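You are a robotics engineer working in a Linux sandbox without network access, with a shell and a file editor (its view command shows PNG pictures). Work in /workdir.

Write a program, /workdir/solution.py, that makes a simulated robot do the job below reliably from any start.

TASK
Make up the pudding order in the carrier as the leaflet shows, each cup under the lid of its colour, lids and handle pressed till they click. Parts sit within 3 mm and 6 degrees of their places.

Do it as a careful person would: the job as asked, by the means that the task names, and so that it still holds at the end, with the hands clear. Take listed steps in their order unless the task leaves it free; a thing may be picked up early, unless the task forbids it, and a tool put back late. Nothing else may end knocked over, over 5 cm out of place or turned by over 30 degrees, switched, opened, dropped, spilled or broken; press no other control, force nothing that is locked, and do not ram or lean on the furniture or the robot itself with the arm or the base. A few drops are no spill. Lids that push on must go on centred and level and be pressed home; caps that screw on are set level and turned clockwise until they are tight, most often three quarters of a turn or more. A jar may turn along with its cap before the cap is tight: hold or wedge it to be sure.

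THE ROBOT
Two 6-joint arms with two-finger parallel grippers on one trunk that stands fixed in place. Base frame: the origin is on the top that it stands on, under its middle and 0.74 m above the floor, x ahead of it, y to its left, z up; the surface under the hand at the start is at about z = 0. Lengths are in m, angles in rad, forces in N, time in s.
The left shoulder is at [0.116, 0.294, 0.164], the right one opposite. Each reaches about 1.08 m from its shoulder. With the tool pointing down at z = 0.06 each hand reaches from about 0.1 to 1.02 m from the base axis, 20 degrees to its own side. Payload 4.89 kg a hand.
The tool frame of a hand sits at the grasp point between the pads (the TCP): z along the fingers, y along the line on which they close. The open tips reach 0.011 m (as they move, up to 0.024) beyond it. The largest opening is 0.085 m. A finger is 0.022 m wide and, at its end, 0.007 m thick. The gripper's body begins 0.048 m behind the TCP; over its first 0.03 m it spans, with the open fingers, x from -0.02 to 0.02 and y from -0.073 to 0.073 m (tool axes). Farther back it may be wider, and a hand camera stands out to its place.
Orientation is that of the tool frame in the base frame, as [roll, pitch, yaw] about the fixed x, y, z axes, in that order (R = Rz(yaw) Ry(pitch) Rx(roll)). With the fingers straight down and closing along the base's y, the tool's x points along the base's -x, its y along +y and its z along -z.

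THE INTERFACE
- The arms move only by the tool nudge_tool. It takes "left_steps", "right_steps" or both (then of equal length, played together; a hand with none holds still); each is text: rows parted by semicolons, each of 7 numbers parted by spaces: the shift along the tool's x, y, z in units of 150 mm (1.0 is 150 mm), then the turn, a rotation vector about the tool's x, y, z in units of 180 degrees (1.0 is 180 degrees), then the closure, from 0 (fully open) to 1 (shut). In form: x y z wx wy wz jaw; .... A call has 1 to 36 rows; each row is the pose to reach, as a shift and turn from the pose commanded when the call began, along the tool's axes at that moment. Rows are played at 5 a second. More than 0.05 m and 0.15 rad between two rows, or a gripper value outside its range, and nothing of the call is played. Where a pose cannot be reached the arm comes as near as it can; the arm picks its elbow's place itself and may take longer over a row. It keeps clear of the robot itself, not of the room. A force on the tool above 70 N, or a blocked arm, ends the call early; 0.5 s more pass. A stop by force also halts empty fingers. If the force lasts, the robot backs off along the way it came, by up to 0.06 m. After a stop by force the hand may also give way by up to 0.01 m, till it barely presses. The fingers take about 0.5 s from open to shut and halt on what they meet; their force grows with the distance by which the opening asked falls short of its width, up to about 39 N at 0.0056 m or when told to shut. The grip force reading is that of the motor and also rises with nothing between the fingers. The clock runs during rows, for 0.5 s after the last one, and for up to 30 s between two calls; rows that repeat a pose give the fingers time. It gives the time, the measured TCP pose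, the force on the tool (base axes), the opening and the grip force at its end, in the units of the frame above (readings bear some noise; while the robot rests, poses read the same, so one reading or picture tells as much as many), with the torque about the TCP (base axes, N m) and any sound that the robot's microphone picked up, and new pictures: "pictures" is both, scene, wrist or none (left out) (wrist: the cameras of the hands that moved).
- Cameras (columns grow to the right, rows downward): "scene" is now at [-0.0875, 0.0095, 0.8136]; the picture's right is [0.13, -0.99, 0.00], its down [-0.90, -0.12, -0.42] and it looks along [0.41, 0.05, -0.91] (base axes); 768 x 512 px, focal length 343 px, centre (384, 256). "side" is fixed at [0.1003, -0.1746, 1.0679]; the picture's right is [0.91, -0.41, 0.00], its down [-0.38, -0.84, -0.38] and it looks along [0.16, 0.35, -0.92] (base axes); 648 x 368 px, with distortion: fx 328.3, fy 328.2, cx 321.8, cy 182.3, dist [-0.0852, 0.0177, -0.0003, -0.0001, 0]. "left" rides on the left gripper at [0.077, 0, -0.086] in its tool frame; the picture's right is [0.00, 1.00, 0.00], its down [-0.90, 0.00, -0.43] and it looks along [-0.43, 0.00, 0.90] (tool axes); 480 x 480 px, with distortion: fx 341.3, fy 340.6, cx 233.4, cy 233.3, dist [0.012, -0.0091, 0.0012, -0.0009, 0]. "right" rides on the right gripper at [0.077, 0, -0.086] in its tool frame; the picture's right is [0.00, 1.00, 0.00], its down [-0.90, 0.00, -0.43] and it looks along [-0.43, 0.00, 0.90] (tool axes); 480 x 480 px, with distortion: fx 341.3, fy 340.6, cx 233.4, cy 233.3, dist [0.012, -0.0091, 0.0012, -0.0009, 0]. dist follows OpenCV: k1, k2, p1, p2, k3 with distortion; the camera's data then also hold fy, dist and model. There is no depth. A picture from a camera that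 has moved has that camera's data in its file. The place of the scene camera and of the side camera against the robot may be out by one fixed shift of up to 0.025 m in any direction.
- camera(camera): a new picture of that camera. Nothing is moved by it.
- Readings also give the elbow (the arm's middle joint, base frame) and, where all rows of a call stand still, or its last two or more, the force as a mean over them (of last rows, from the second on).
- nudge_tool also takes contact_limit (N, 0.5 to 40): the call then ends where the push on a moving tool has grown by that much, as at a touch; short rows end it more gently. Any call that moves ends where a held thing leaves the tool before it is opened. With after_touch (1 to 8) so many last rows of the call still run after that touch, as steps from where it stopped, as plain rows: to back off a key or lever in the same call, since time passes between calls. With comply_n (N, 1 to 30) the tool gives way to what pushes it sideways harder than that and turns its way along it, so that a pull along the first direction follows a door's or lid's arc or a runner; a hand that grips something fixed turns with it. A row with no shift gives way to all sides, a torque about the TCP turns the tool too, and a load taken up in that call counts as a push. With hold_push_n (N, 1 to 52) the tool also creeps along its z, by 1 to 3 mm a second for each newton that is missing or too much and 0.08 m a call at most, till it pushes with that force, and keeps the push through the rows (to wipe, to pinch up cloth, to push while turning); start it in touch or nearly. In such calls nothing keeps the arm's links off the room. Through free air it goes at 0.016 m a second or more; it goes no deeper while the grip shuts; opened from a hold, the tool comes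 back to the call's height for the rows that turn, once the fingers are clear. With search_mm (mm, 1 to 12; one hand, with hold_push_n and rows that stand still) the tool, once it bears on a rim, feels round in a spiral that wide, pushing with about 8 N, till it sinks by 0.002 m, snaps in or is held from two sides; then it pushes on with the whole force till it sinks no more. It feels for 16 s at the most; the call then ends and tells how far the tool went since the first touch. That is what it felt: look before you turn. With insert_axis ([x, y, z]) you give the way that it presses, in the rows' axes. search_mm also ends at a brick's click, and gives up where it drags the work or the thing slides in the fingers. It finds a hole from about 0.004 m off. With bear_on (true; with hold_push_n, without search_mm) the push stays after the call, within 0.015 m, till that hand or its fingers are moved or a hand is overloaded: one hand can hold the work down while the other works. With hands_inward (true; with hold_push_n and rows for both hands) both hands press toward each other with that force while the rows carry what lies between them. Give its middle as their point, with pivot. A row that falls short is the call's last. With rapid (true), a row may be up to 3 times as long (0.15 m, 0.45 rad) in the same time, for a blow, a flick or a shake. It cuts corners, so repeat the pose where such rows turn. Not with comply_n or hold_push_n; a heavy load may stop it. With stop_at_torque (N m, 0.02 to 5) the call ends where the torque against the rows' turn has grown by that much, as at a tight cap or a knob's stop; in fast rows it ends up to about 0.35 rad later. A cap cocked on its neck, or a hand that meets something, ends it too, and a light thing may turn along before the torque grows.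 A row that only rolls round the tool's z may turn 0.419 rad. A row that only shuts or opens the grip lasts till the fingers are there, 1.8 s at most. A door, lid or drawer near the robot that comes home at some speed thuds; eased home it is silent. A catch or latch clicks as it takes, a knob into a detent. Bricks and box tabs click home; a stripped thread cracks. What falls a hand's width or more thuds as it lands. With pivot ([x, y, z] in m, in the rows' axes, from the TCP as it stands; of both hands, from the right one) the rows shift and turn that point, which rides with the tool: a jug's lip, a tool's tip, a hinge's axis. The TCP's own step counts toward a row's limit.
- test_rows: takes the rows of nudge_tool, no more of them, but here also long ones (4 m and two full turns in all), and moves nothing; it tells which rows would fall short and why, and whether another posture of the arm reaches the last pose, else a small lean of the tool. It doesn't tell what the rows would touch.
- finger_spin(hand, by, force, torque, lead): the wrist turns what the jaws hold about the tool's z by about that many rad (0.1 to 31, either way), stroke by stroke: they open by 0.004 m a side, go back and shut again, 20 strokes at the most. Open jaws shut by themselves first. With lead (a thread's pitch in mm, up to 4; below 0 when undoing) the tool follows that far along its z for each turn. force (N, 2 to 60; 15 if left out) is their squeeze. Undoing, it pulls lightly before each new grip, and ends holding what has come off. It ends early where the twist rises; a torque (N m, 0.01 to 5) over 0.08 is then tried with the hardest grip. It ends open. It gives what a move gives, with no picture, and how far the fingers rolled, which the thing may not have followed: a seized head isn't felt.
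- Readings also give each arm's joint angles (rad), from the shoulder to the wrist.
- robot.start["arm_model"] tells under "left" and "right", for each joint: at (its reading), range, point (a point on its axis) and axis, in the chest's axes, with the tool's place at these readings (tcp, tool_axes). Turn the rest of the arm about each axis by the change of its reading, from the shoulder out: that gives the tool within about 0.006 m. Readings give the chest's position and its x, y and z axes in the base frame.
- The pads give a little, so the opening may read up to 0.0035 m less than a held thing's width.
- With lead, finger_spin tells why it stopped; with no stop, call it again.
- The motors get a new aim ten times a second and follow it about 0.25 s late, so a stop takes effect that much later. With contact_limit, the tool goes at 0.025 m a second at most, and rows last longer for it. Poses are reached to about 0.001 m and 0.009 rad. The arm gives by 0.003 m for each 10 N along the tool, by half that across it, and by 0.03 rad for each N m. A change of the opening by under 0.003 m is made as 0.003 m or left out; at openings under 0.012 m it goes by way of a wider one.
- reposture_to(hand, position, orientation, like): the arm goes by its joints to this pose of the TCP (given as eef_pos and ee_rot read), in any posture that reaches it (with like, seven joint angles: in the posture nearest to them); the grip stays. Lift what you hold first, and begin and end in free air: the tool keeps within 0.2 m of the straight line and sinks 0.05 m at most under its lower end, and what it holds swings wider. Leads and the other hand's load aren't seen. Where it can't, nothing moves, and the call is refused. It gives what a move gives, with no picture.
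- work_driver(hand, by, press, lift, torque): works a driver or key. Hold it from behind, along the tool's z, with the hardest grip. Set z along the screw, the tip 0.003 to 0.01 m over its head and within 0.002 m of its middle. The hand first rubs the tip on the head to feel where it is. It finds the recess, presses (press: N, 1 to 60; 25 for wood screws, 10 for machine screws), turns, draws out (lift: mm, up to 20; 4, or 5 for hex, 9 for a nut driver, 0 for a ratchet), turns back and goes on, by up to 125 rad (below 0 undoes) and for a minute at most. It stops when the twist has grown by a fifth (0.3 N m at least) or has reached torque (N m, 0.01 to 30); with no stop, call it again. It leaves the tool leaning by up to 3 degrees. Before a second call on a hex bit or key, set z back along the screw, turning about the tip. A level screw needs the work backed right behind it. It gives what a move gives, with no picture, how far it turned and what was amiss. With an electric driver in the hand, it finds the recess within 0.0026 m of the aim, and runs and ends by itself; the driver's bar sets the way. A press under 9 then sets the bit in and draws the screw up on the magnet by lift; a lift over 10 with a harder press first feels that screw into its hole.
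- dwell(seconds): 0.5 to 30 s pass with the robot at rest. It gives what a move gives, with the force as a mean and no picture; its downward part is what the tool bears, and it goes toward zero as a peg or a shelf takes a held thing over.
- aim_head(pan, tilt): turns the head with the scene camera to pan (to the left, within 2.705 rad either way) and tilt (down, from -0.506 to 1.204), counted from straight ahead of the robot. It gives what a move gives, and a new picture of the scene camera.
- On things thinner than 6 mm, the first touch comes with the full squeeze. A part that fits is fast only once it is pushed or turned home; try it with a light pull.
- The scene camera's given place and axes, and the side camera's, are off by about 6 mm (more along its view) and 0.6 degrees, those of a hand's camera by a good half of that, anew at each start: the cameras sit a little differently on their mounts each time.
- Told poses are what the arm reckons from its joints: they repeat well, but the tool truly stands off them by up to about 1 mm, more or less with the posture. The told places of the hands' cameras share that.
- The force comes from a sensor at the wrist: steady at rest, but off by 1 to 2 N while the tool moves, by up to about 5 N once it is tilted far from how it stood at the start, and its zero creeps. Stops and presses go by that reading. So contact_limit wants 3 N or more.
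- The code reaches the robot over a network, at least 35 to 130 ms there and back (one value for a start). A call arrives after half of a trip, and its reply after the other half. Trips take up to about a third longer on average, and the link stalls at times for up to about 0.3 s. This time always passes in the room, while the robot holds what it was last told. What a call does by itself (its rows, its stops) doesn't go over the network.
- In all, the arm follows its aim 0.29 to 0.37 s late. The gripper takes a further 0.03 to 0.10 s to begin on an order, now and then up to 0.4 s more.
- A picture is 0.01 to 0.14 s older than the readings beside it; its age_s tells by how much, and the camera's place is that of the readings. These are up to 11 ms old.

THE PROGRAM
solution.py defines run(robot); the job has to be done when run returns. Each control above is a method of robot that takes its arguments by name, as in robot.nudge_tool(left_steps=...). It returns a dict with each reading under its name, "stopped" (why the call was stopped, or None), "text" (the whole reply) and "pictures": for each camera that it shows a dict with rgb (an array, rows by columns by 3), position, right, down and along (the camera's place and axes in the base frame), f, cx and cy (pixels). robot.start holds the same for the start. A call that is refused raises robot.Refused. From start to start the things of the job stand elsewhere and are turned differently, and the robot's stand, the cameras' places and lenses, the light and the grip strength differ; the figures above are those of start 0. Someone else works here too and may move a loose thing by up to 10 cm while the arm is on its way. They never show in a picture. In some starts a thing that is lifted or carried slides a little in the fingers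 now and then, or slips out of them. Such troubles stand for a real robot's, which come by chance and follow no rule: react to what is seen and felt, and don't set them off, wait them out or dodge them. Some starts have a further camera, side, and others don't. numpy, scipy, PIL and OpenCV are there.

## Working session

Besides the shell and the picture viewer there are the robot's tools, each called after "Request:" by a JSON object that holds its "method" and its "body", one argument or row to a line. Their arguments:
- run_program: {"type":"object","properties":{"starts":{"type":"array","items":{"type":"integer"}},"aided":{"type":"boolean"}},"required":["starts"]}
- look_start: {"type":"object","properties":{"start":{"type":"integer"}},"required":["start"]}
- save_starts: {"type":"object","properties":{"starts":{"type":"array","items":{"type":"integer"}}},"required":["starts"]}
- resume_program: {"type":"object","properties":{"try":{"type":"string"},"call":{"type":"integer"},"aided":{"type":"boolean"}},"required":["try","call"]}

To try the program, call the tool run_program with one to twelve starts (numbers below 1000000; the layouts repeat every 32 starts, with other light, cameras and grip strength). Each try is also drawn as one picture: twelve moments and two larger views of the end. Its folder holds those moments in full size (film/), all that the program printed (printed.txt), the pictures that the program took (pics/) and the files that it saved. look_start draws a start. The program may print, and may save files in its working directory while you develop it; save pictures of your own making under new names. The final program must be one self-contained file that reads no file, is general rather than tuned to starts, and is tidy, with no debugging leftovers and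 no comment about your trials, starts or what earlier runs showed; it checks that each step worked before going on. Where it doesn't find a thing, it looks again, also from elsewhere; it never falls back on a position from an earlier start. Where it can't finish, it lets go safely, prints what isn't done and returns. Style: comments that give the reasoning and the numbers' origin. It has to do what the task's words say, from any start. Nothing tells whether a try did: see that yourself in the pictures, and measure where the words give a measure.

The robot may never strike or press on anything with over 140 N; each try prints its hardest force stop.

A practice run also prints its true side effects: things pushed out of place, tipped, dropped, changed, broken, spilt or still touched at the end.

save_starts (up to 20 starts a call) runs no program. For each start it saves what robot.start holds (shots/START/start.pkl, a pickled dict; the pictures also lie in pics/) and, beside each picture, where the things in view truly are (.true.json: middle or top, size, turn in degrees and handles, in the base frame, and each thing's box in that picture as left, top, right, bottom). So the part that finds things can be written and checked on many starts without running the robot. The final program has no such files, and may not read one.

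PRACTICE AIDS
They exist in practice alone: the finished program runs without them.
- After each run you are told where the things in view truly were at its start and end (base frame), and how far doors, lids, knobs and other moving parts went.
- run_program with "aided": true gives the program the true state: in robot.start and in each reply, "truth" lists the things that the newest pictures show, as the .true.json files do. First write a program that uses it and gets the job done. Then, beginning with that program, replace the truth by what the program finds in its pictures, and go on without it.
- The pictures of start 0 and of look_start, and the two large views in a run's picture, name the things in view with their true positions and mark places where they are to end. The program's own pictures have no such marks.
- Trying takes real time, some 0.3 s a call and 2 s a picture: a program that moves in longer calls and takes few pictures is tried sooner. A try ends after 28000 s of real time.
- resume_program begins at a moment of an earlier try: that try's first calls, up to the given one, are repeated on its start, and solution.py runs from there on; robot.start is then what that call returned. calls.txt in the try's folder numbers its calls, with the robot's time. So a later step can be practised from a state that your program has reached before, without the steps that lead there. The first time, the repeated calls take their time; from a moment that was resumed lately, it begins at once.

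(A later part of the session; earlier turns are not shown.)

```bash
cd /workdir && cat parts/c_see.py
```

```text
# ----------------------------------------------------------------------------
# Seeing, with the cameras of the hands. Colours propose where a thing is; then the outline
# of its model is laid on the edges in the pictures.
# ----------------------------------------------------------------------------

def loft(profile, core=(0.0, 0.0), at=(0.0, 0.0)):
    """Points on a convex solid: a rectangle of half widths core, rounded by each (radius, height), in mm."""
    circle = ring(1, 0, 48) @ turn("z", PI / 48)[:3, :3]
    return np.vstack([np.sign(circle) * (*core, 0) + radius * circle + (*at, height)
                      for radius, height in profile]) / 1000


def sheet(half_width, front, height):
    return np.array([(x, z * np.tan(LEAFLET_LEAN) - front, z) for x in (-half_width, half_width) for z in (0, height)])


# A thing shows as convex pieces, each of one material; "own" is a cup's or a lid's colour.
# A mark lies on the face of the thing, so its outline shows even within the other pieces.
Piece = namedtuple("Piece", "points material mark", defaults=[False])
PIECES = {
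    "carrier": [Piece(loft([(8.8, 0.5), (8.8, 30)], (83.2, 83.2)), "grey"),
                Piece(loft([(13.8, 30)]), "hole", True),
                Piece(loft([(0.1, 30)], (11.1, 11.1), (0, -77)), "hole", True),
                *(Piece(loft([(27.6, 30)], at=np.multiply(well, 46)), "hole", True) for well in WELLS.values())],
    "cup": [Piece(loft([(20.5, 0), (23, 4.4), (29.7, 58)]), "own"),
            Piece(loft([(30.9, 58.2), (30.9, 59.7)]), "pale", True)],
    "lid": [Piece(loft([(33.4, 0), (33.4, 3.7), (32, 5.5)]), "own"),
            Piece(loft([(26.5, 6), (25.8, 15), (24.8, 16.2)]), "own")],
    "spoons": [Piece(loft([(0.5, 1), (0.5, 55)], (8.6, 8.6)), "pale"),
               Piece(np.vstack([loft([(0.1, 63.5), (0.1, 82.4)], (8.2, 6.3)), loft([(0.1, 88)], (3.9, 6.3))]), "tan")],
    "handle": [Piece(loft([(11.6, 0.5), (11.6, 26), (7, 33)]), "pale"), Piece(loft([(7, 33), (7, 104)]), "pale"),
               Piece(loft([(0, 104), (3.5, 105.5), (5, 109), (5, 115), (3.5, 118.5), (0, 120)], (35, 3)), "pale")],
    "holder": [Piece(loft([(30, 0), (30, 4)]), "grey"), Piece(loft([(17, 4), (17, 20)]), "grey")],
    "leaflet": [Piece(sheet(0.21, 0.0965, 0.265), "pale")],
}

# Colours are told as red against green and yellow against blue, relative to the table, which
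# cancels each camera's cast. Glare moves a colour straight toward WHITE, so its hue about
# WHITE (degrees) stays; the windows lie between the hues measured on puddings, cups and lids.
WHITE = (0.14, 0.16)
HUES = {"pink": (-25, 31), "brown": (31, 52), "yellow": (52, 90), "green": (90, 178)}
SPHERE = unit(np.array([point for point in itertools.product((-1, 0, 1), repeat=3) if any(point)]))


def ramp(value, low, high):
    return np.clip((value - low) / (high - low), 0, 1)


def sample(image, pixels, outside=0.0):
    flat = pixels.reshape(len(pixels), -1, 2).astype(np.float32)
    values = cv2.remap(image, flat, None, cv2.INTER_LINEAR, borderValue=outside)
    return values.reshape(pixels.shape[:-1] + image.shape[2:])


def hull_of(pixels):
    return cv2.convexHull(pixels.astype(np.float32), returnPoints=False)[:, 0]


def outward(corners):
    """The outward normals of the sides of a hull."""
    sides = np.roll(corners, -1, 0) - corners
    return unit(sides[:, ::-1] * (1, -1))


FLOOR, FLOOR2 = 0.6, 0.5


def washed_out(thing):
    """A pale part in a hand is shaded by it and may have the pale wall behind it: its colour tells little."""
    return thing.grip is not None and not thing.colour


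class Camera:
    """What is learnt about a hand's camera: how it sits on its mount and how it sees the table."""

    def __init__(self):
        self.mount = np.eye(4)
        self.table = np.empty((0, 3))


class View:
    def __init__(self, camera, arm, picture):
        self.camera = camera
        self.told = shift(*picture["position"])
        self.told[:3, :3] = np.transpose([picture[axis] for axis in ("right", "down", "along")])
        self.focal = np.array([picture["f"], picture.get("fy", picture["f"])])
        self.centre = np.array([picture["cx"], picture["cy"]])
        lens = np.array([[self.focal[0], 0, self.centre[0]], [0, self.focal[1], self.centre[1]], [0, 0, 1]])
        rgb = cv2.undistort(np.float32(picture["rgb"]), lens, np.array(picture.get("dist", [0.0] * 5)))
        self.range = self.robot_range(arm, rgb.shape[:2])
        red, green, blue = np.moveaxis(cv2.GaussianBlur(rgb, (0, 0), 0.7) / self.table_colour(rgb), -1, 0)
        self.colours = np.dstack([(red + green + blue) / 3, red - green, (red + green) / 2 - blue]).astype(np.float32)
        self.materials = self.classify()

    @property
    def pose(self):
        return self.told @ self.camera.mount

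    def local(self, points):
        pose = self.pose
        return (points - pose[:3, 3]) @ pose[:3, :3]

    def project(self, points):
        local = self.local(points)
        return local[..., :2] / np.maximum(local[..., 2:], 0.005) * self.focal + self.centre

    def paint(self, image, points, value):
        points = points[self.local(points)[:, 2] > 0.01]
        if len(points) > 2:
            pixels = self.project(points)
            cv2.fillConvexPoly(image, np.int32(np.round(pixels[hull_of(pixels)])), float(value))

    def robot_range(self, arm, shape):
        """For each pixel, how far the camera sees before the robot is in the way."""
        solids, capsules = [], list(HEAD_POST)
        for each in arm.rig.arms:
            balls = hand_balls(each.width)
            balls[:, :3] = apply(each.pose, balls[:, :3])
            solids += [balls[piece] for piece in (FINGER_PIECES if each is arm else FINGER_PIECES + BODY_PIECES)]
            capsules += each.kinematics.links(each.joints)[:6 if each is arm else None]
        for start, end, radius in capsules:
            line = with_radius(np.linspace(start, end, 6), radius)
            solids += [line[i:i + 2] for i in range(5)]
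        clouds = [(solid[:, None, :3] + (solid[:, None, 3:] + 0.0015) * SPHERE).reshape(-1, 3) for solid in solids]
        image = np.full(shape, 9, np.float32)
        for near, cloud in sorted(((norm(self.local(cloud)).min(), cloud) for cloud in clouds), key=lambda pair: -pair[0]):
            self.paint(image, cloud, near)
        image[:4], image[-4:], image[:, :4], image[:, -4:] = 0, 0, 0, 0
        return image

    def shows(self, points):
        return sample(self.range, self.project(points)) > norm(self.local(points))

    def table_colour(self, rgb):
        """Most of what lies before the robot is bare table, and nothing on it is bluer."""
        spots = grid(np.arange(0.12, 0.46, 0.02), np.arange(-0.46, 0.47, 0.02), [0.0])
        spots = spots[self.shows(spots)]
        if len(spots) and len(self.camera.table) < 1500:
            self.camera.table = np.vstack([self.camera.table, sample(rgb, self.project(spots)) + 1])
        table = self.camera.table if len(self.camera.table) else rgb.reshape(-1, 3) + 1
        blueness = table[:, 2] / table[:, 0]
        table = table[blueness >= np.median(blueness)]
        return np.median(table / table[:, 1:2], 0) * np.median(table[:, 1])

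    def classify(self):
        """How much each pixel looks like each material, from 0 to 1."""
        light, redness, yellowness = np.moveaxis(cv2.GaussianBlur(self.colours, (0, 0), 0.7), -1, 0)
        redness, yellowness = redness / (light + 0.1), yellowness / (light + 0.1)
        strength = np.hypot(redness - WHITE[0], yellowness - WHITE[1])
        hue = np.degrees(np.arctan2(yellowness - WHITE[1], redness - WHITE[0]))
        coloured = ramp(strength, 0.1, 0.2)
        found = {name: coloured * ramp(hue, low - 3, low + 3) * ramp(-hue, -high - 3, -high + 3)
                 for name, (low, high) in HUES.items()}
        # Warmth is 0 on the table, 0.18 on the grey carrier and 0.25 on white plastic and paper.
        warmth = (redness + yellowness) / np.sqrt(2)
        pale = ramp(warmth + 0.1 * light, 0.24, 0.3)
        found["pale"] = pale * (1 - ramp(strength, 0.15, 0.25))
        found["grey"] = np.maximum(ramp(warmth, 0.05, 0.12), ramp(-light, -0.3, -0.2)) * (1 - pale) * (1 - coloured)
        found["tan"] = ramp(strength, 0.08, 0.16) * ramp(-strength, -0.65, -0.5) * ramp(hue, 45, 53) * ramp(-hue, -90, -78)
        found["hole"] = -np.log(np.maximum(light, 0.05)) * 4
        return {name: np.float32(image) for name, image in found.items()}

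    def likeness(self, thing, materials, pixels):
        return sum(sample(self.materials[thing.colour if name == "own" else name], pixels) for name in materials)

    def cover(self, things):
        """For each pixel, the top of the highest of these things there. Seen from above, higher hides lower."""
        image = np.full(self.range.shape, -1, np.float32)
        clouds = [apply(thing.pose, piece.points) for thing in things for piece in PIECES[thing.kind]]
        for cloud in sorted(clouds, key=lambda cloud: cloud[:, 2].max()):
            self.paint(image, cloud, cloud[:, 2].max())
        return cv2.dilate(image, np.ones((5, 5)))

    def outline(self, kind, pose, count, marks=True):
        """About count points along a thing's outline, the outward normal in the picture at each,
        and each one's material."""
        pieces = [piece for piece in PIECES[kind] if marks or piece.material != "hole"]
        hulls = []
        for piece in pieces:
            points = apply(pose, piece.points)
            pixels = self.project(points)
            order = hull_of(pixels)
            corners = points[np.append(order, order[0])]
            lengths = norm(np.cross(np.diff(corners, axis=0), unit(corners[1:] - self.pose[:3, 3])))
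            hulls.append((corners, np.append(0, np.cumsum(lengths)), pixels[order], outward(pixels[order])))
        spacing = sum(hull[1][-1] for hull in hulls) / count
        found = []
        for piece, (corners, run, _, normals) in zip(pieces, hulls):
            stations = np.arange(spacing / 2, run[-1], spacing)
            points = np.stack([np.interp(stations, run, axis) for axis in corners.T], -1)
            pixels, free = self.project(points), np.ones(len(points), bool)
            for _, _, their_corners, their_normals in hulls:
                if their_normals is not normals and not (piece.mark and marks):
                    free &= (pixels @ their_normals.T - np.sum(their_corners * their_normals, -1)).max(-1) > 0.3
            found.append((points[free], normals[np.searchsorted(run, stations[free]) - 1],
                          np.full(free.sum(), piece.material)))
        return [np.concatenate(column) for column in zip(*found)]

    def unhidden(self, points, cover):
        return self.shows(points) & (sample(cover, self.project(points)) < points[..., 2] + 0.002)

    def contrast(self, thing, pose, offsets, depth, cover):
        """For a pose moved by each offset: the share of the outline that has the thing's materials
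        at this depth (m) within it and something else without, and the share that is in sight."""
        points, normals, _ = self.outline(thing.kind, pose, 70, marks=False)
        points = points + offsets[:, None]
        step = normals * (1.5 + depth * self.focal[0] / norm(self.local(points)))[..., None]
        sides = self.project(points) + np.stack([-step, step])
        materials = {piece.material for piece in PIECES[thing.kind]} - {"hole"}
        inner, outer = np.minimum(self.likeness(thing, materials, sides), 1)
        inner = np.maximum(inner, FLOOR2 * washed_out(thing))
        colours = sample(self.colours, sides)
        change = norm(colours[0] - colours[1]) / (colours[0, ..., 0] + 0.15)
        seen = self.unhidden(points, cover)
        return np.stack([seen * inner * np.maximum(1 - outer, 0.5 * ramp(change, 0.05, 0.4)), seen]).mean(-1)

    def edges(self, thing, material, pixels, normals, reach):
        """For each outline pixel, how far out along its normal the best edge lies, and how
        convincing that is: strong, near, and with more of the material on its inner side."""
        steps = np.arange(-reach - 2, reach + 3)
        across = normals[:, ::-1] * (1, -1)
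        lines = (pixels[:, None, None] + normals[:, None, None] * steps[:, None, None]
                 + across[:, None, None] * np.array([-1.5, 0, 1.5])[:, None])
        colours, like = sample(self.colours, lines).mean(2), self.likeness(thing, [material], lines).mean(2)
        slope = norm((colours[:, 2:] - colours[:, :-2]) * (1, 1.5, 1.5)) / (colours[..., :1].mean(1) + 0.15)
        before, peak, after = slope[:, :-2], slope[:, 1:-1], slope[:, 2:]
        fall = np.maximum(like[:, :-4], like[:, 1:-3]) - like[:, 4:]
        worth = (peak >= before) * (peak > after) * peak / (peak + 0.06) * np.maximum(ramp(fall, -0.1, 0.4), FLOOR * washed_out(thing))
        best = np.arange(len(pixels)), np.argmax(worth * np.exp(-2 * (steps[2:-2] / reach) ** 2), 1)
        between = (after - before)[best] / np.maximum(2 * (2 * peak - before - after)[best], 1e-6)
        return steps[2:-2][best[1]] + np.clip(between, -0.5, 0.5), worth[best]
```

```bash
cd /workdir && cat parts/c_track.py
```

```text
# Things that move as one, the frame in which they may, and how far they are expected to
# (shift in m and turn in rad, along that frame's axes).
Body = namedtuple("Body", "things frame give")
STANDING = np.array([0.02, 0.02, 0.0002, 0.001, 0.001, 0.3])
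LYING = np.array([0.02, 0.02, 0.0005, 0.01, 0.01, 0.3])
LOOSE = np.array([0.01, 0.01, 0.003, 0.06, 0.06, 0.3])
IN_HAND = np.array([0.003, 0.001, 0.002, 0.03, 0.04, 0.002])       # the pads hold it along y and about z
ON_MOUNT = np.array([0.003, 0.003, 0.004, 0.006, 0.006, 0.006])
WIDE, FINE = (9, 7, 5, 4, 3, 2, 2), (4, 3, 2, 2)                   # reach in pixels, round by round
FOUND = 0.5                  # of contrast; true finds have 0.6 and more
TRACKED, SURE = 0.3, 0.4     # of agreement; a thing that is there has 0.45 and more
CHANCE = 0.25                # the agreement that a wrong outline finds among other edges
MARGIN = 4


class Eyes:
    def __init__(self, rig, world):
        self.rig, self.world = rig, world
        self.cameras = {hand: Camera() for hand in HANDS}

    def snap(self, arm):
        picture = self.rig.call("camera", camera=arm.hand)["pictures"][arm.hand]
        return View(self.cameras[arm.hand], arm, picture)

    def others(self, thing):
        return [other for other in self.world.known() if other is not thing]

    def body(self, thing, give=STANDING):
        things = [thing]
        if thing is self.world.carrier:
            things += [part for part in self.world.parts if part.seated]
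        return Body(things, shift(*thing.place), give)

    # -- Fitting --

    def fit(self, bodies, views, reaches, camera=None):
        """Moves the bodies, and if it is given the camera on its mount, until the outlines lie on edges.
        Returns for each view the agreement, from 0 to 1, and the number of points in sight."""
        traces = []
        for (seen_in, view), (slot, body) in itertools.product(enumerate(views), enumerate(bodies)):
            for thing in body.things:
                points, normals, materials = view.outline(thing.kind, thing.pose, 420 if thing.kind == "carrier" else 160)
                seen = view.shows(points)
                if seen.any():
                    seen &= view.unhidden(points, view.cover(set(self.others(thing)) - {self.world.leaflet}))
                for material in set(materials[seen]):
                    chosen = seen & (materials == material)
                    traces.append((seen_in, slot, thing, material, apply(inverse(thing.pose), points[chosen]), normals[chosen]))
        if not traces:
            return np.zeros((2, len(views)))
        give = np.concatenate([body.give for body in bodies] + [ON_MOUNT] * bool(camera))
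        moved = np.zeros(len(give))
        for reach in reaches:
            rows, misses, worths, sources = [], [], [], []
            for seen_in, slot, thing, material, points, normals in traces:
                view, frame = views[seen_in], bodies[slot].frame
                points = apply(thing.pose, points)
                miss, worth = view.edges(thing, material, view.project(points), normals, reach)
                # How many pixels each point moves along its normal when it is shifted or turned.
                local = view.local(points)
                pull = normals * view.focal / local[:, 2:]
                pull = np.column_stack([pull, -np.sum(pull * local[:, :2], -1) / local[:, 2]])
                row = np.zeros((len(points), len(give) // 6, 6))
                if camera:
                    row[:, -1] = -np.hstack([pull, np.cross(local, pull)])
                pull = pull @ view.pose[:3, :3].T @ frame[:3, :3]
                row[:, slot] = np.hstack([pull, np.cross(apply(inverse(frame), points), pull)])
                rows.append(row.reshape(len(points), -1) * give)
                misses.append(miss)
                worths.append(worth)
                sources.append(np.full(len(points), seen_in))
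            rows, misses, worths, sources = map(np.concatenate, (rows, misses, worths, sources))
            step = np.zeros(len(give))
            for _ in range(4):
                # Neighbouring points err alike, so each counts as if it were 3 pixels off.
                weights = 0.1 * worths / (1 + ((misses - rows @ step) / (0.35 * reach)) ** 2) ** 2
                step = np.linalg.solve((rows.T * weights) @ rows + np.eye(len(give)), rows.T @ (weights * misses) - moved)
            moved += step
            changes = [from_vector(vector) for vector in (step * give).reshape(-1, 6)]
            for body, change in zip(bodies, changes):
                for thing in body.things:
                    thing.pose = body.frame @ change @ inverse(body.frame) @ thing.pose
            if camera:
                camera.mount = camera.mount @ changes[-1]
        counts = np.bincount(sources, minlength=len(views))
        agreement = np.bincount(sources, worths * (np.abs(misses - rows @ step) < 2), len(views))
        return np.stack([agreement / np.maximum(counts, 1), counts])

    def settle(self, body, views, reaches=WIDE):
        """Fits one body. Returns the agreement over all the views, and the support: how many
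        more points lie on edges than would by chance."""
        self.fit([body], views, reaches)
        agreement, counts = self.fit([body], views, FINE)
        return agreement @ counts / (counts.sum() + 10), (agreement - CHANCE) @ counts

    def calibrate(self, views):
        """Finds how the cameras sit, from things seen from many sides. The arms' reckonings may
        disagree by 2 mm, so each camera is taken by itself. Returns whether every view of the
        carrier agrees, as it would not if the carrier had been moved meanwhile."""
        world, worst = self.world, 1
        carrier = [self.body(world.carrier)]
        bodies = [self.body(thing, LYING if thing is world.handle else STANDING) for thing in self.others(world.leaflet)]
        for camera in self.cameras.values():
            own = [view for view in views if view.camera is camera]
            self.fit(carrier, own, (14, 12, 9, *WIDE), camera)
            self.fit(bodies, own, WIDE)
            self.fit(bodies, own, FINE, camera)
            agreement, counts = self.fit(carrier, own, FINE)
            worst = agreement[counts > 150].min(initial=worst)
        return worst > TRACKED

    # -- Searching --

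    def seeds(self, thing, views, around=None):
        """The spots whose colour in the views stands out most as the thing's."""
        if thing is self.world.leaflet:
            return grid([0.6], (-0.24, -0.08, 0.08, 0.24), thing.middle[2:])     # it stands beyond the work
        material = {"cup": "own", "lid": "own", "spoons": "tan"}.get(thing.kind, PIECES[thing.kind][0].material)
        height = {"spoons": 0.07, "handle": 0.012}.get(thing.kind, thing.middle[2])
        xs, ys = np.arange(-0.04, 0.68, 0.005), np.arange(-0.68, 0.68, 0.005)
        spots = grid(xs, ys, [height]).reshape(len(xs), len(ys), 3)
        votes = np.zeros((2, len(xs), len(ys)))
        for view in views:
            seen = view.unhidden(spots, view.cover(self.others(thing)))
            votes += [seen * view.likeness(thing, [material], view.project(spots)), seen]
        share, size = votes[0] / (votes[1] + 0.7), SOLIDS[thing.kind][0][0] / 0.005
        peaks = cv2.GaussianBlur(share, (0, 0), size / 2) - cv2.GaussianBlur(share, (0, 0), 2 * size)
        if around is not None:
            peaks[norm(spots[..., :2] - around[:2]) > 0.1] = 0
        for other in self.others(thing):
            if thing.colour and other.colour == thing.colour and not other.seated:
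                peaks[norm(spots[..., :2] - other.place[:2]) < 0.03] = 0
        found = []
        while len(found) < 4 and peaks.max() > 0.06:
            found.append(spots[np.unravel_index(peaks.argmax(), peaks.shape)])
            peaks[norm(spots - found[-1]) < 0.025 + 0.005 * size] = 0
        return found

    def matches(self, thing, poses, offsets, depth, views):
        """The poses, each moved by the offset that suits it best, as (contrast, pose), best first."""
        covers = [view.cover(self.others(thing)) for view in views]
        sums = np.array([sum(view.contrast(thing, pose, offsets, depth, cover) for view, cover in zip(views, covers))
                         for pose in poses])
        contrast = sums[:, 0] / (sums[:, 1] + 0.3)
        return [(contrast[index].max(), shift(*offsets[contrast[index].argmax()]) @ poses[index])
                for index in np.argsort(-contrast.max(1))]

    def near(self, thing, seed, rests, views):
        """The best match round a seed, resting in one of these ways: (contrast, pose)."""
        views = sorted((view for view in views if view.shows(seed[None])[0] or thing is self.world.leaflet),
                       key=lambda view: norm(view.local(seed)))[:6]
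        if len(views) < 2:
            return 0, None
        reach = {"leaflet": 0.085, "carrier": 0.04, "handle": 0.045}.get(thing.kind, 0.025)
        poses = []
        for rest in rests:
            if thing is self.world.leaflet:
                yaws = np.arange(-0.48, 0.49, 0.08) - PI / 2
            elif abs(rest[2, 2]) < 0.9:
                yaws = np.arange(0, 2 * PI, PI / 12)
            else:
                yaws = [0.0] if thing.round else np.arange(0, PI if len(thing.spins) == 2 else PI / 2, PI / 16)
            centred = shift(*-apply(rest, thing.middle[None])[0, :2]) @ rest
            poses += list(shift(*seed[:2]) @ turn("z", yaws) @ centred)
        line = np.linspace(-reach, reach, 13)
        _, pose = self.matches(thing, poses, grid(line, line, [0.0]), reach / 9, views)[0]
        middle = shift(*apply(pose, thing.middle[None])[0])
        poses = [pose] if len(yaws) == 1 and len(rests) == 1 else middle @ turn("z", np.linspace(-0.12, 0.12, 7)) @ inverse(middle) @ pose
        return self.matches(thing, poses, grid(line[::2], line[::2], [0.0]) / 7, 0.003, views)[0]

    def face_carrier(self, views):
        """The carrier's outline is the same from all four sides. Its dark slot tells its front,
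        and so do the colours of the cups that are in it."""
        poses = self.world.carrier.pose @ turn("z", np.arange(4) * PI / 2)
        slots = apply(poses, np.array([(x, SLOT_Y, CARRIER_TOP) for x in (0, -0.02, 0.02)]))
        votes = np.zeros(4)
        for view in views:
            dark = sample(view.materials["hole"], view.project(slots))
            votes += view.shows(slots).all(1) * np.clip(dark[:, 0] - dark[:, 1:].mean(1), -1, 1)
            for cup in self.world.cups.values():
                if cup.seated:
                    tops = apply(poses @ cup.seat, ring(0.015, 0.056, 6))
                    votes += (view.shows(tops) * view.likeness(cup, ["own"], view.project(tops))).mean(1)
        self.world.carrier.pose = poses[votes.argmax()]

    def search(self, views):
        """Finds, as they are set out, the things that have not been seen yet. The big ones come
        first, since they hide others and the leaflet shows pictures of them."""
        world = self.world
        for group in ([world.leaflet], [world.carrier], world.parts[:-2], [world.handle, world.holder, world.spoons]):
            matches = [(*self.near(thing, seed, RESTS[thing.kind][-1:] if thing is world.handle else [np.eye(4)], views), thing)
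                       for thing in group if thing.pose is None and thing.last_place is None
                       for seed in self.seeds(thing, views)]
            for contrast, pose, thing in sorted(matches, key=lambda match: -match[0]):
                self.log(thing, contrast, pose)
                if contrast > FOUND and thing.pose is None and self.has_room(thing, pose):
                    thing.pose = pose
                    if thing is world.carrier:
                        self.face_carrier(views)

    def log(self, *a): pass

    def has_room(self, thing, pose):
        """A lid and a cup of one colour can pass for each other, but not in the same spot."""
        middle = apply(pose, thing.middle[None])
        return all(other.distance(middle)[0] > (0.025 if thing.colour and other.colour == thing.colour else 0)
                   for other in self.others(thing))

    def examine(self, thing, views, spot):
        """Finds a thing near a spot, however it lies, on the table or on top of the carrier."""
        carrier, best = self.world.carrier, (SURE, None)
        for seed in self.seeds(thing, views, spot)[:2] + [spot]:
            floors = [0.0]
            if thing.seat is not None and carrier.pose is not None and carrier.distance(seed[None] * (1, 1, 0))[0] < 0.03:
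                floors += [CARRIER_FLOOR, CARRIER_TOP, LID_SEAT, LID_SEAT + 0.016]
            for floor, rest in itertools.product(floors, RESTS[thing.kind]):
                contrast, thing.pose = self.near(thing, seed, [shift(0, 0, floor) @ rest], views)
                if contrast > 0.6 * FOUND:
                    # It lies flat unless it agrees clearly better when it is free to lean on something.
                    for give, doubt in ((STANDING, 0.0), (LOOSE, 0.05)):
                        agreement = self.settle(self.body(thing, give), views)[0] - doubt
                        self.log(thing, contrast, thing.pose, agreement)
                        if agreement > best[0] and self.has_room(thing, thing.pose):
                            best = agreement, thing.pose
                thing.pose = None
        thing.pose = best[1]
        if thing is carrier and thing.pose is not None:
            self.face_carrier(views)
            self.world.follow_carrier()

    # -- Keeping track --

    def refind(self, body, views, poses, offsets, count=1):
        """Fits a body from where it is thought to be, and again from the best of some other places.
        These need the more support the farther off they are. Returns the agreement, and whether
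        one of them has won."""
        first, start = body.things[0], [thing.pose for thing in body.things]
        ends = np.array([(0, 0, 0), 2 * first.middle])
        rivals = [pose for _, pose in self.matches(first, poses, offsets, 0.002, views)[:count]]
        fits = []
        for rival in [start[0], *rivals]:
            for thing, pose in zip(body.things, start):
                thing.pose = rival @ inverse(start[0]) @ pose
            agreement, support = self.settle(body, views)
            if fits:
                support -= MARGIN * (1 + norm(apply(first.pose, ends) - apply(start[0], ends)).max() / 0.02)
            fits.append((support, agreement, [thing.pose for thing in body.things]))
        best = max(fits, key=lambda fit: fit[0])
        self.fits = fits
        for thing, pose in zip(body.things, best[2]):
            thing.pose = pose
        return best[1], best is not fits[0]

    def follow_grip(self, arm, views):
        """A held part may have slid or swung between the pads. Each fit sets out from the grip as
        it was taken, or as it was after a clear slide, so that errors do not add up."""
        part, tool, grip = arm.load, arm.pose, arm.firm_grip
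        part.pose = tool @ grip
        pads = tool @ shift(0, 0, tip_reach(arm.width) - 0.008)
        across = abs(grip[0, 2]) > 0.7           # held by its stem, it can roll, droop and slide lengthwise
        swing, roll = grid(np.arange(-8, 9) * 0.1, (0, -0.25, 0.25)).T if across else (np.arange(-4, 5) * 0.1, 0)
        poses = pads @ turn("y", swing) @ turn("x", roll) @ inverse(pads) @ part.pose
        offsets = grid(np.arange(-20, 21) if across else np.arange(-5, 6), [0], np.arange(-1, 7)) * 0.002
        agreement, slid = self.refind(Body([part], pads, IN_HAND), views, poses, offsets @ tool[:3, :3].T, 4)
        part.grip = inverse(tool) @ part.pose
        if slid:
            arm.firm_grip = part.grip
        return agreement

    def track(self, thing, views):
        """Brings a thing's place up to date, or gives it up as lost."""
        line = np.arange(-0.016, 0.017, 0.002)
        yaws = [0.0] if thing.round else np.arange(-8, 8) * PI / 16 if thing.kind == "spoons" else (-0.08, 0.0, 0.08)
        middle = shift(*thing.place)
        poses = middle @ turn("z", yaws) @ inverse(middle) @ thing.pose
        agreement, _ = self.refind(self.body(thing), views, poses, grid(line, line, [0.0]))
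        if agreement < TRACKED:
            thing.lose()
        self.world.follow_carrier()
        return agreement

    def review(self, views):
        """Tracks every loose thing that is in sight."""
        for thing in self.world.known():
            if not thing.seated and thing.grip is None:
                showing = [view for view in views if view.shows(thing.place[None])[0]]
                if showing:
                    self.track(thing, sorted(showing, key=lambda view: norm(view.local(thing.place)))[:5])

    def watch(self, arm, thing=None):
        """One picture from a hand, to follow what it holds and one more thing."""
        view = self.snap(arm)
        if arm.load:
            self.follow_grip(arm, [view])
        if thing is not None and thing is arm.other.load:
            self.follow_grip(arm.other, [view, self.snap(arm.other)])
        elif thing is not None:
            self.track(thing, [view])
        return view

    def misfit(self, part, views):
        """How a part stands against its place in the carrier, as the shift of its middle and a
        rotation vector; None if it is not to be seen there."""
        part.pose = seat = self.world.seat_of(part)
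        agreement, _ = self.settle(self.body(part, LOOSE), views)
        middle = shift(*part.middle)
        error, part.pose = to_vector(inverse(seat @ middle) @ part.pose @ middle), seat
        error[5] *= not part.round
        return error if agreement > TRACKED else None
```

```bash
cd /workdir && cat parts/d_motion.py
```

```text
# ----------------------------------------------------------------------------
# Moving the arms
# ----------------------------------------------------------------------------

class Setback(Exception):
    """A step did not go as planned; it may be tried again."""


# Gaps kept in planning. test_rows shows that the controller refuses to come within 28 mm of
# the big links and 22 mm of the head's pole, and within 0.1 rad of a joint's end.
LINK_GAP, POLE_GAP, POST_GAP, JOINT_GAP = 0.031, 0.026, 0.007, 0.13
TRAVEL_GAP = 0.012           # from things and from the other hand while travelling
CLOSE_GAP = 0.002            # from them on the last, slow stretch
LINK_BULK = 0.02             # the links' ends reach this much beyond their capsules
ROOT_RADIUS = 0.09           # the root of the upper arm hangs low enough to brush the spoon pack
ROW_SHIFT, ROW_TURN = 0.03, 0.12     # per row, well under the limits of 0.05 m and 0.15 rad


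def tool_state(pose):
    """A tool pose as x, y, z, yaw and its tilt from the vertical (a rotation vector's x and y)."""
    upright = pose @ turn("y", -PI)
    tilt = unit(np.cross([0, 0, 1], upright[:3, 2])) * slant(upright)
    yaw = heading(from_vector([0, 0, 0, *-tilt]) @ upright)
    return np.array([*pose[:3, 3], yaw, *(turn("z", -yaw)[:2, :3] @ tilt)])


def state_pose(states):
    x, y, z, yaw = states[:, :4].T
    tilt = shift(0 * x)
    tilt[:, :3, :3] = Rotation.from_rotvec(np.pad(states[:, 4:], ((0, 0), (0, 1)))).as_matrix()
    return shift(x, y, z) @ turn("z", yaw) @ tilt @ turn("y", PI)


def sweep(corners):
    """Tool poses, one to a row, through the given states. The arm lags, so it eases into
    each corner in order not to cut it."""
    states = []
    for first, last in zip(corners, corners[1:]):
        count = int(max(norm((last - first)[:3]) / ROW_SHIFT, norm((last - first)[3:]) / ROW_TURN)) + 3
        middle = np.arange(count) + 0.5
        progress = np.cumsum(np.minimum(1, np.minimum(middle, count - middle) / 2))
        states.extend(first + np.outer(progress / progress[-1], last - first))
    return state_pose(np.array(states))


class Arm:
    def __init__(self, rig, hand):
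        self.rig, self.hand = rig, hand
        self.kinematics = Kinematics(rig.reply, hand)
        self.aim = self.pose         # the pose last commanded; rows count from it
        self.opening = min(self.width, FULL_OPENING)
        self.load = self.firm_grip = None

    def reading(self, name):
        return self.rig.reply[f"{self.hand}_{name}"]

    @property
    def pose(self):
        pose = shift(*self.reading("eef_pos"))
        pose[:3, :3] = Rotation.from_euler("xyz", self.reading("ee_rot")).as_matrix()
        return pose

    @property
    def joints(self):
        return np.delete(self.reading("joint angles"), 2)        # the third of seven is a dummy

    @property
    def width(self):
        return min(self.reading("gripper_width"), FULL_OPENING)

    @property
    def holding(self):
        """Whether something keeps the jaws from the opening asked."""
        return self.width > self.opening + 0.0015

    @property
    def force(self):
        return np.array(self.rig.reply.get(f"{self.hand}_mean force", self.reading("force")))

    @property
    def other(self):
        return next(arm for arm in self.rig.arms if arm is not self)

    @property
    def as_obstacle(self):
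        return self.pose, self.width

    def stance(self, swing, out, height, lean=0.0):
        """The tool pose with the arm swung toward the middle by swing and reaching out so far."""
        side = self.kinematics.side
        return (shift(*self.kinematics.shoulder[:2]) @ turn("z", side * swing)
                @ shift(out, side * WRIST_SIDE, height) @ downward(0, lean))

    # -- Planning --

    def clearance(self, poses, opening, gap, other=None, ignore=None, load=None):
        """By how much (m) each tool pose keeps all its gaps; negative where it does not.

        other is the other arm's (pose, opening), or None to leave that arm out.
        load is (kind, grip) of a carried thing; ignore is a thing that may be touched.
        """
        joints, slack = self.kinematics.solve(poses)
        links = self.kinematics.links(joints)
        shape = hand_balls(opening)
        if load:
            carried = CARRIED[load[0]]
            shape = np.vstack([shape, np.hstack([apply(load[1], carried[:, :3]), carried[:, 3:]])])
        centres, radii = [apply(poses, shape[:, :3])], [shape[:, 3]]
        for (start, end, radius), count in zip(links[:2:-1], (3, 4, 4, 9, 3, 8)):
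            centres.append(np.moveaxis(np.linspace(start, end, count), 0, -2))
            radii.append(np.full(count, radius))
        centres, radii = np.concatenate(centres, -2), np.concatenate(radii)
        hand, with_wrist, everything = slice(len(shape)), slice(len(shape) + 11), slice(None)

        def from_capsule(capsule, part):
            start, end, radius = capsule
            distance = segment_distance(centres[:, part], start[..., None, :], end[..., None, :])
            return (distance - radii[part]).min(-1) - radius

        gaps = [0.1 * (slack - JOINT_GAP), from_capsule(links[5], hand) - LINK_GAP]
        gaps += [from_capsule(link, with_wrist) - LINK_GAP for link in links[:4]]
        gaps += [from_capsule(capsule, with_wrist) - POST_GAP for capsule in HEAD_POST]
        gaps += [from_capsule(HEAD_POST[2], slice(with_wrist.stop, None)) - POLE_GAP]
        if other:
            their_joints, _ = self.other.kinematics.solve(other[0])
            gaps += [from_capsule(link, everything) - LINK_GAP
                     for link in self.other.kinematics.links(their_joints)]
            theirs = hand_balls(other[1])
            near = (norm(centres - other[0][:3, 3]) < 0.25).any(-1)
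            apart = np.full(len(poses), np.inf)
            kept = radii + np.where(np.arange(len(radii)) < hand.stop, gap, LINK_GAP)
            apart[near] = (norm(centres[near][:, :, None] - apply(other[0], theirs[:, :3]))
                           - kept[:, None] - theirs[:, 3]).min((1, 2))
            gaps.append(apart)

        # Against the room the upper arm counts by its root alone; the rest of it is high up.
        centres, radii = centres[:, :-7], radii[:-7] + gap
        radii[hand.stop:] += LINK_BULK
        radii[-1] = ROOT_RADIUS
        for thing in self.rig.world.known():
            if thing is not ignore and thing is not self.load:
                spare = 0.008 if thing.kind == "leaflet" else 0        # it is measured less well
                gaps.append((thing.distance(centres) - radii).min(-1) - spare)
        # The table, the wall behind the leaflet, and what stands on the benches to either side,
        # none of it taller than the leaflet.
        x, y, z = np.moveaxis(centres, -1, 0)
        benches = np.maximum(np.minimum(0.7 - np.abs(y), np.maximum(0.5 - x, 0.6 - np.abs(y))), z - 0.3)
        gaps.append((np.minimum.reduce([z + 0.001, 0.76 - x, benches]) - radii).min(-1))
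        return np.minimum.reduce(gaps)

    def route(self, start, goal, opening, other, load=None, ignore=None, tries=120):
        """Tool poses that lead clear from start to goal, or None: straight if that will do,
        else up and over, round the arm's base, or by corners spread over the space above."""
        def room(poses):
            return self.clearance(poses, opening, TRAVEL_GAP, other, ignore, load)

        ends = np.array([start, goal])
        at_start, at_goal = room(ends)
        if at_goal < -0.006:
            return None
        needed = min(0, at_start, at_goal) - 0.002
        # The wrist cannot turn through its end stop, so its angles at both ends give the way round.
        first, last = tool_state(start), tool_state(goal)
        joints, _ = self.kinematics.solve(ends)
        change = self.kinematics.side * (np.diff(joints[:, 0]) - np.diff(joints[:, 5]))[0]
        last[3] = first[3] + change + wrap(last[3] - first[3] - change)

        base = self.kinematics.shoulder[:2] @ (1, 1j)

        def on_arc(shares):
            """States on the way that swings round the arm's base."""
            corners = first + np.outer(shares, last - first)
            near, far = (state[:2] @ (1, 1j) - base for state in (first, last))
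            arc = base + near * (far / near) ** np.asarray(shares)
            corners[:, 0], corners[:, 1] = arc.real, arc.imag
            return corners

        def ways():
            yield np.empty((0, 6))
            for shares, rise in itertools.product(((0, 1), (0, 0.33, 0.67, 1)), (0.03, 0.07, 0.13)):
                corners = on_arc(shares)
                corners[:, 2] = np.maximum(corners[:, 2], corners[:, 2].min() + rise)
                yield corners
            chance = np.random.default_rng(0)
            for attempt in range(tries):
                count = 1 + attempt % 3
                spread = min(1, 0.25 + attempt / 40)
                yield on_arc(np.sort(chance.uniform(0, 1, count))) + spread * chance.uniform(
                    (-0.2, -0.2, 0, -0.6, 0, 0), (0.2, 0.2, 0.2, 0.6, 0, 0), (count, 6))

        for corners in ways():
            if len(corners) and room(state_pose(corners)).min() < needed:
                continue
            poses = sweep([first, *corners, last])
            joints, _ = self.kinematics.solve(np.concatenate([[start], poses]))
            if (np.abs(np.diff(joints, axis=0)).max() < 0.5 and room(poses[2::4]).min() > needed
                    and room(poses).min() > needed):
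                return poses
        return None

    # -- Acting --

    def play(self, poses, pressing=False, **options):
        """Runs through the tool poses; returns whether the call was stopped on the way.

        Rows count from the pose last commanded, which is never told. Unless the tool presses on
        something, the measured pose stands for it, so that no error can build up.
        """
        poses = np.array(poses)
        while len(poses):
            rows = to_vector(inverse(self.aim) @ poses[:36])
            # A rotation vector wraps at half a turn, so a call ends before that.
            far = np.flatnonzero(norm(rows[:, 3:]) > 2.8)
            rows = rows[:far[0]] if len(far) else rows
            closure = np.clip(1 - self.opening / FULL_OPENING, 0, 1)
            text = ";".join(" ".join(f"{value:.5f}" for value in (*row[:3] / 0.15, *row[3:] / PI, closure))
                            for row in rows)
            reply = self.rig.call("nudge_tool", **{f"{self.hand}_steps": text}, **options)
            fell_short = any("out of reach" in key for key in reply)
            on_course = pressing and not fell_short and not reply["stopped"]
            self.aim, poses = poses[len(rows) - 1] if on_course else self.pose, poses[len(rows):]
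            if self.load:
                self.load.pose = self.pose @ self.load.grip
                if not self.holding or "left the tool" in (reply["stopped"] or ""):
                    part, self.load = self.load, None
                    part.lose()
                    raise Setback(f"the {part.name} slipped out of the {self.hand} hand")
            if fell_short:
                raise Setback(f"the {self.hand} arm fell short of a pose")
            if reply["stopped"]:
                return True
        return False

    def follow(self, poses):
        if self.play([*poses, poses[-1]]):
            raise Setback(f"the {self.hand} arm was stopped: {self.rig.reply['stopped']}")

    def straight(self, goal):
        """A short, exact move through free air."""
        first, last = tool_state(self.aim), tool_state(goal)
        last[3] = first[3] + wrap(last[3] - first[3])
        self.follow(sweep([first, last]))
        if norm(self.pose[:3, 3] - goal[:3, 3]) > 0.0006:
            self.follow([goal])

    def travel(self, goal):
        load = (self.load.kind, self.load.grip) if self.load else None
        poses = self.route(self.aim, goal, max(self.width, self.opening), self.other.as_obstacle, load)
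        if poses is None:
            raise Setback(f"the {self.hand} arm has no clear way")
        self.follow(poses)

    def feel_to(self, goal, limit):
        """Creeps straight to the goal; returns whether a push of limit newtons ended it sooner."""
        step = to_vector(inverse(self.aim) @ goal)
        count = int(max(norm(step[:3]) / 0.0025, norm(step[3:]) / 0.03)) + 1
        poses = [self.aim @ from_vector(step * (row + 1) / count) for row in range(count)]
        return self.play(poses, contact_limit=limit)

    def hold(self, part, grip):
        self.load, self.firm_grip = part, grip
        part.grip, part.pose = grip, self.pose @ grip

    def release(self):
        self.load.grip, self.load = None, None

    def jaws(self, opening):
        self.opening = np.clip(opening, 0, FULL_OPENING)
        self.play([self.aim] * 3)


class Rig:
    """The robot with its latest reply, its two arms and what it has heard."""

    def __init__(self, robot, world):
        self.robot, self.world = robot, world
        self.reply = robot.start
        self.heard = []
        self.arms = [Arm(self, hand) for hand in HANDS]

    def call(self, name, **arguments):
        try:
            reply = getattr(self.robot, name)(**arguments)
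        except self.robot.Refused as refusal:
            raise Setback(f"{name} was refused: {refusal}") from refusal
        if "left_eef_pos" in reply:
            self.reply = reply
        if reply.get("heard"):
            self.heard.append(str(reply["heard"]))
        return reply
```

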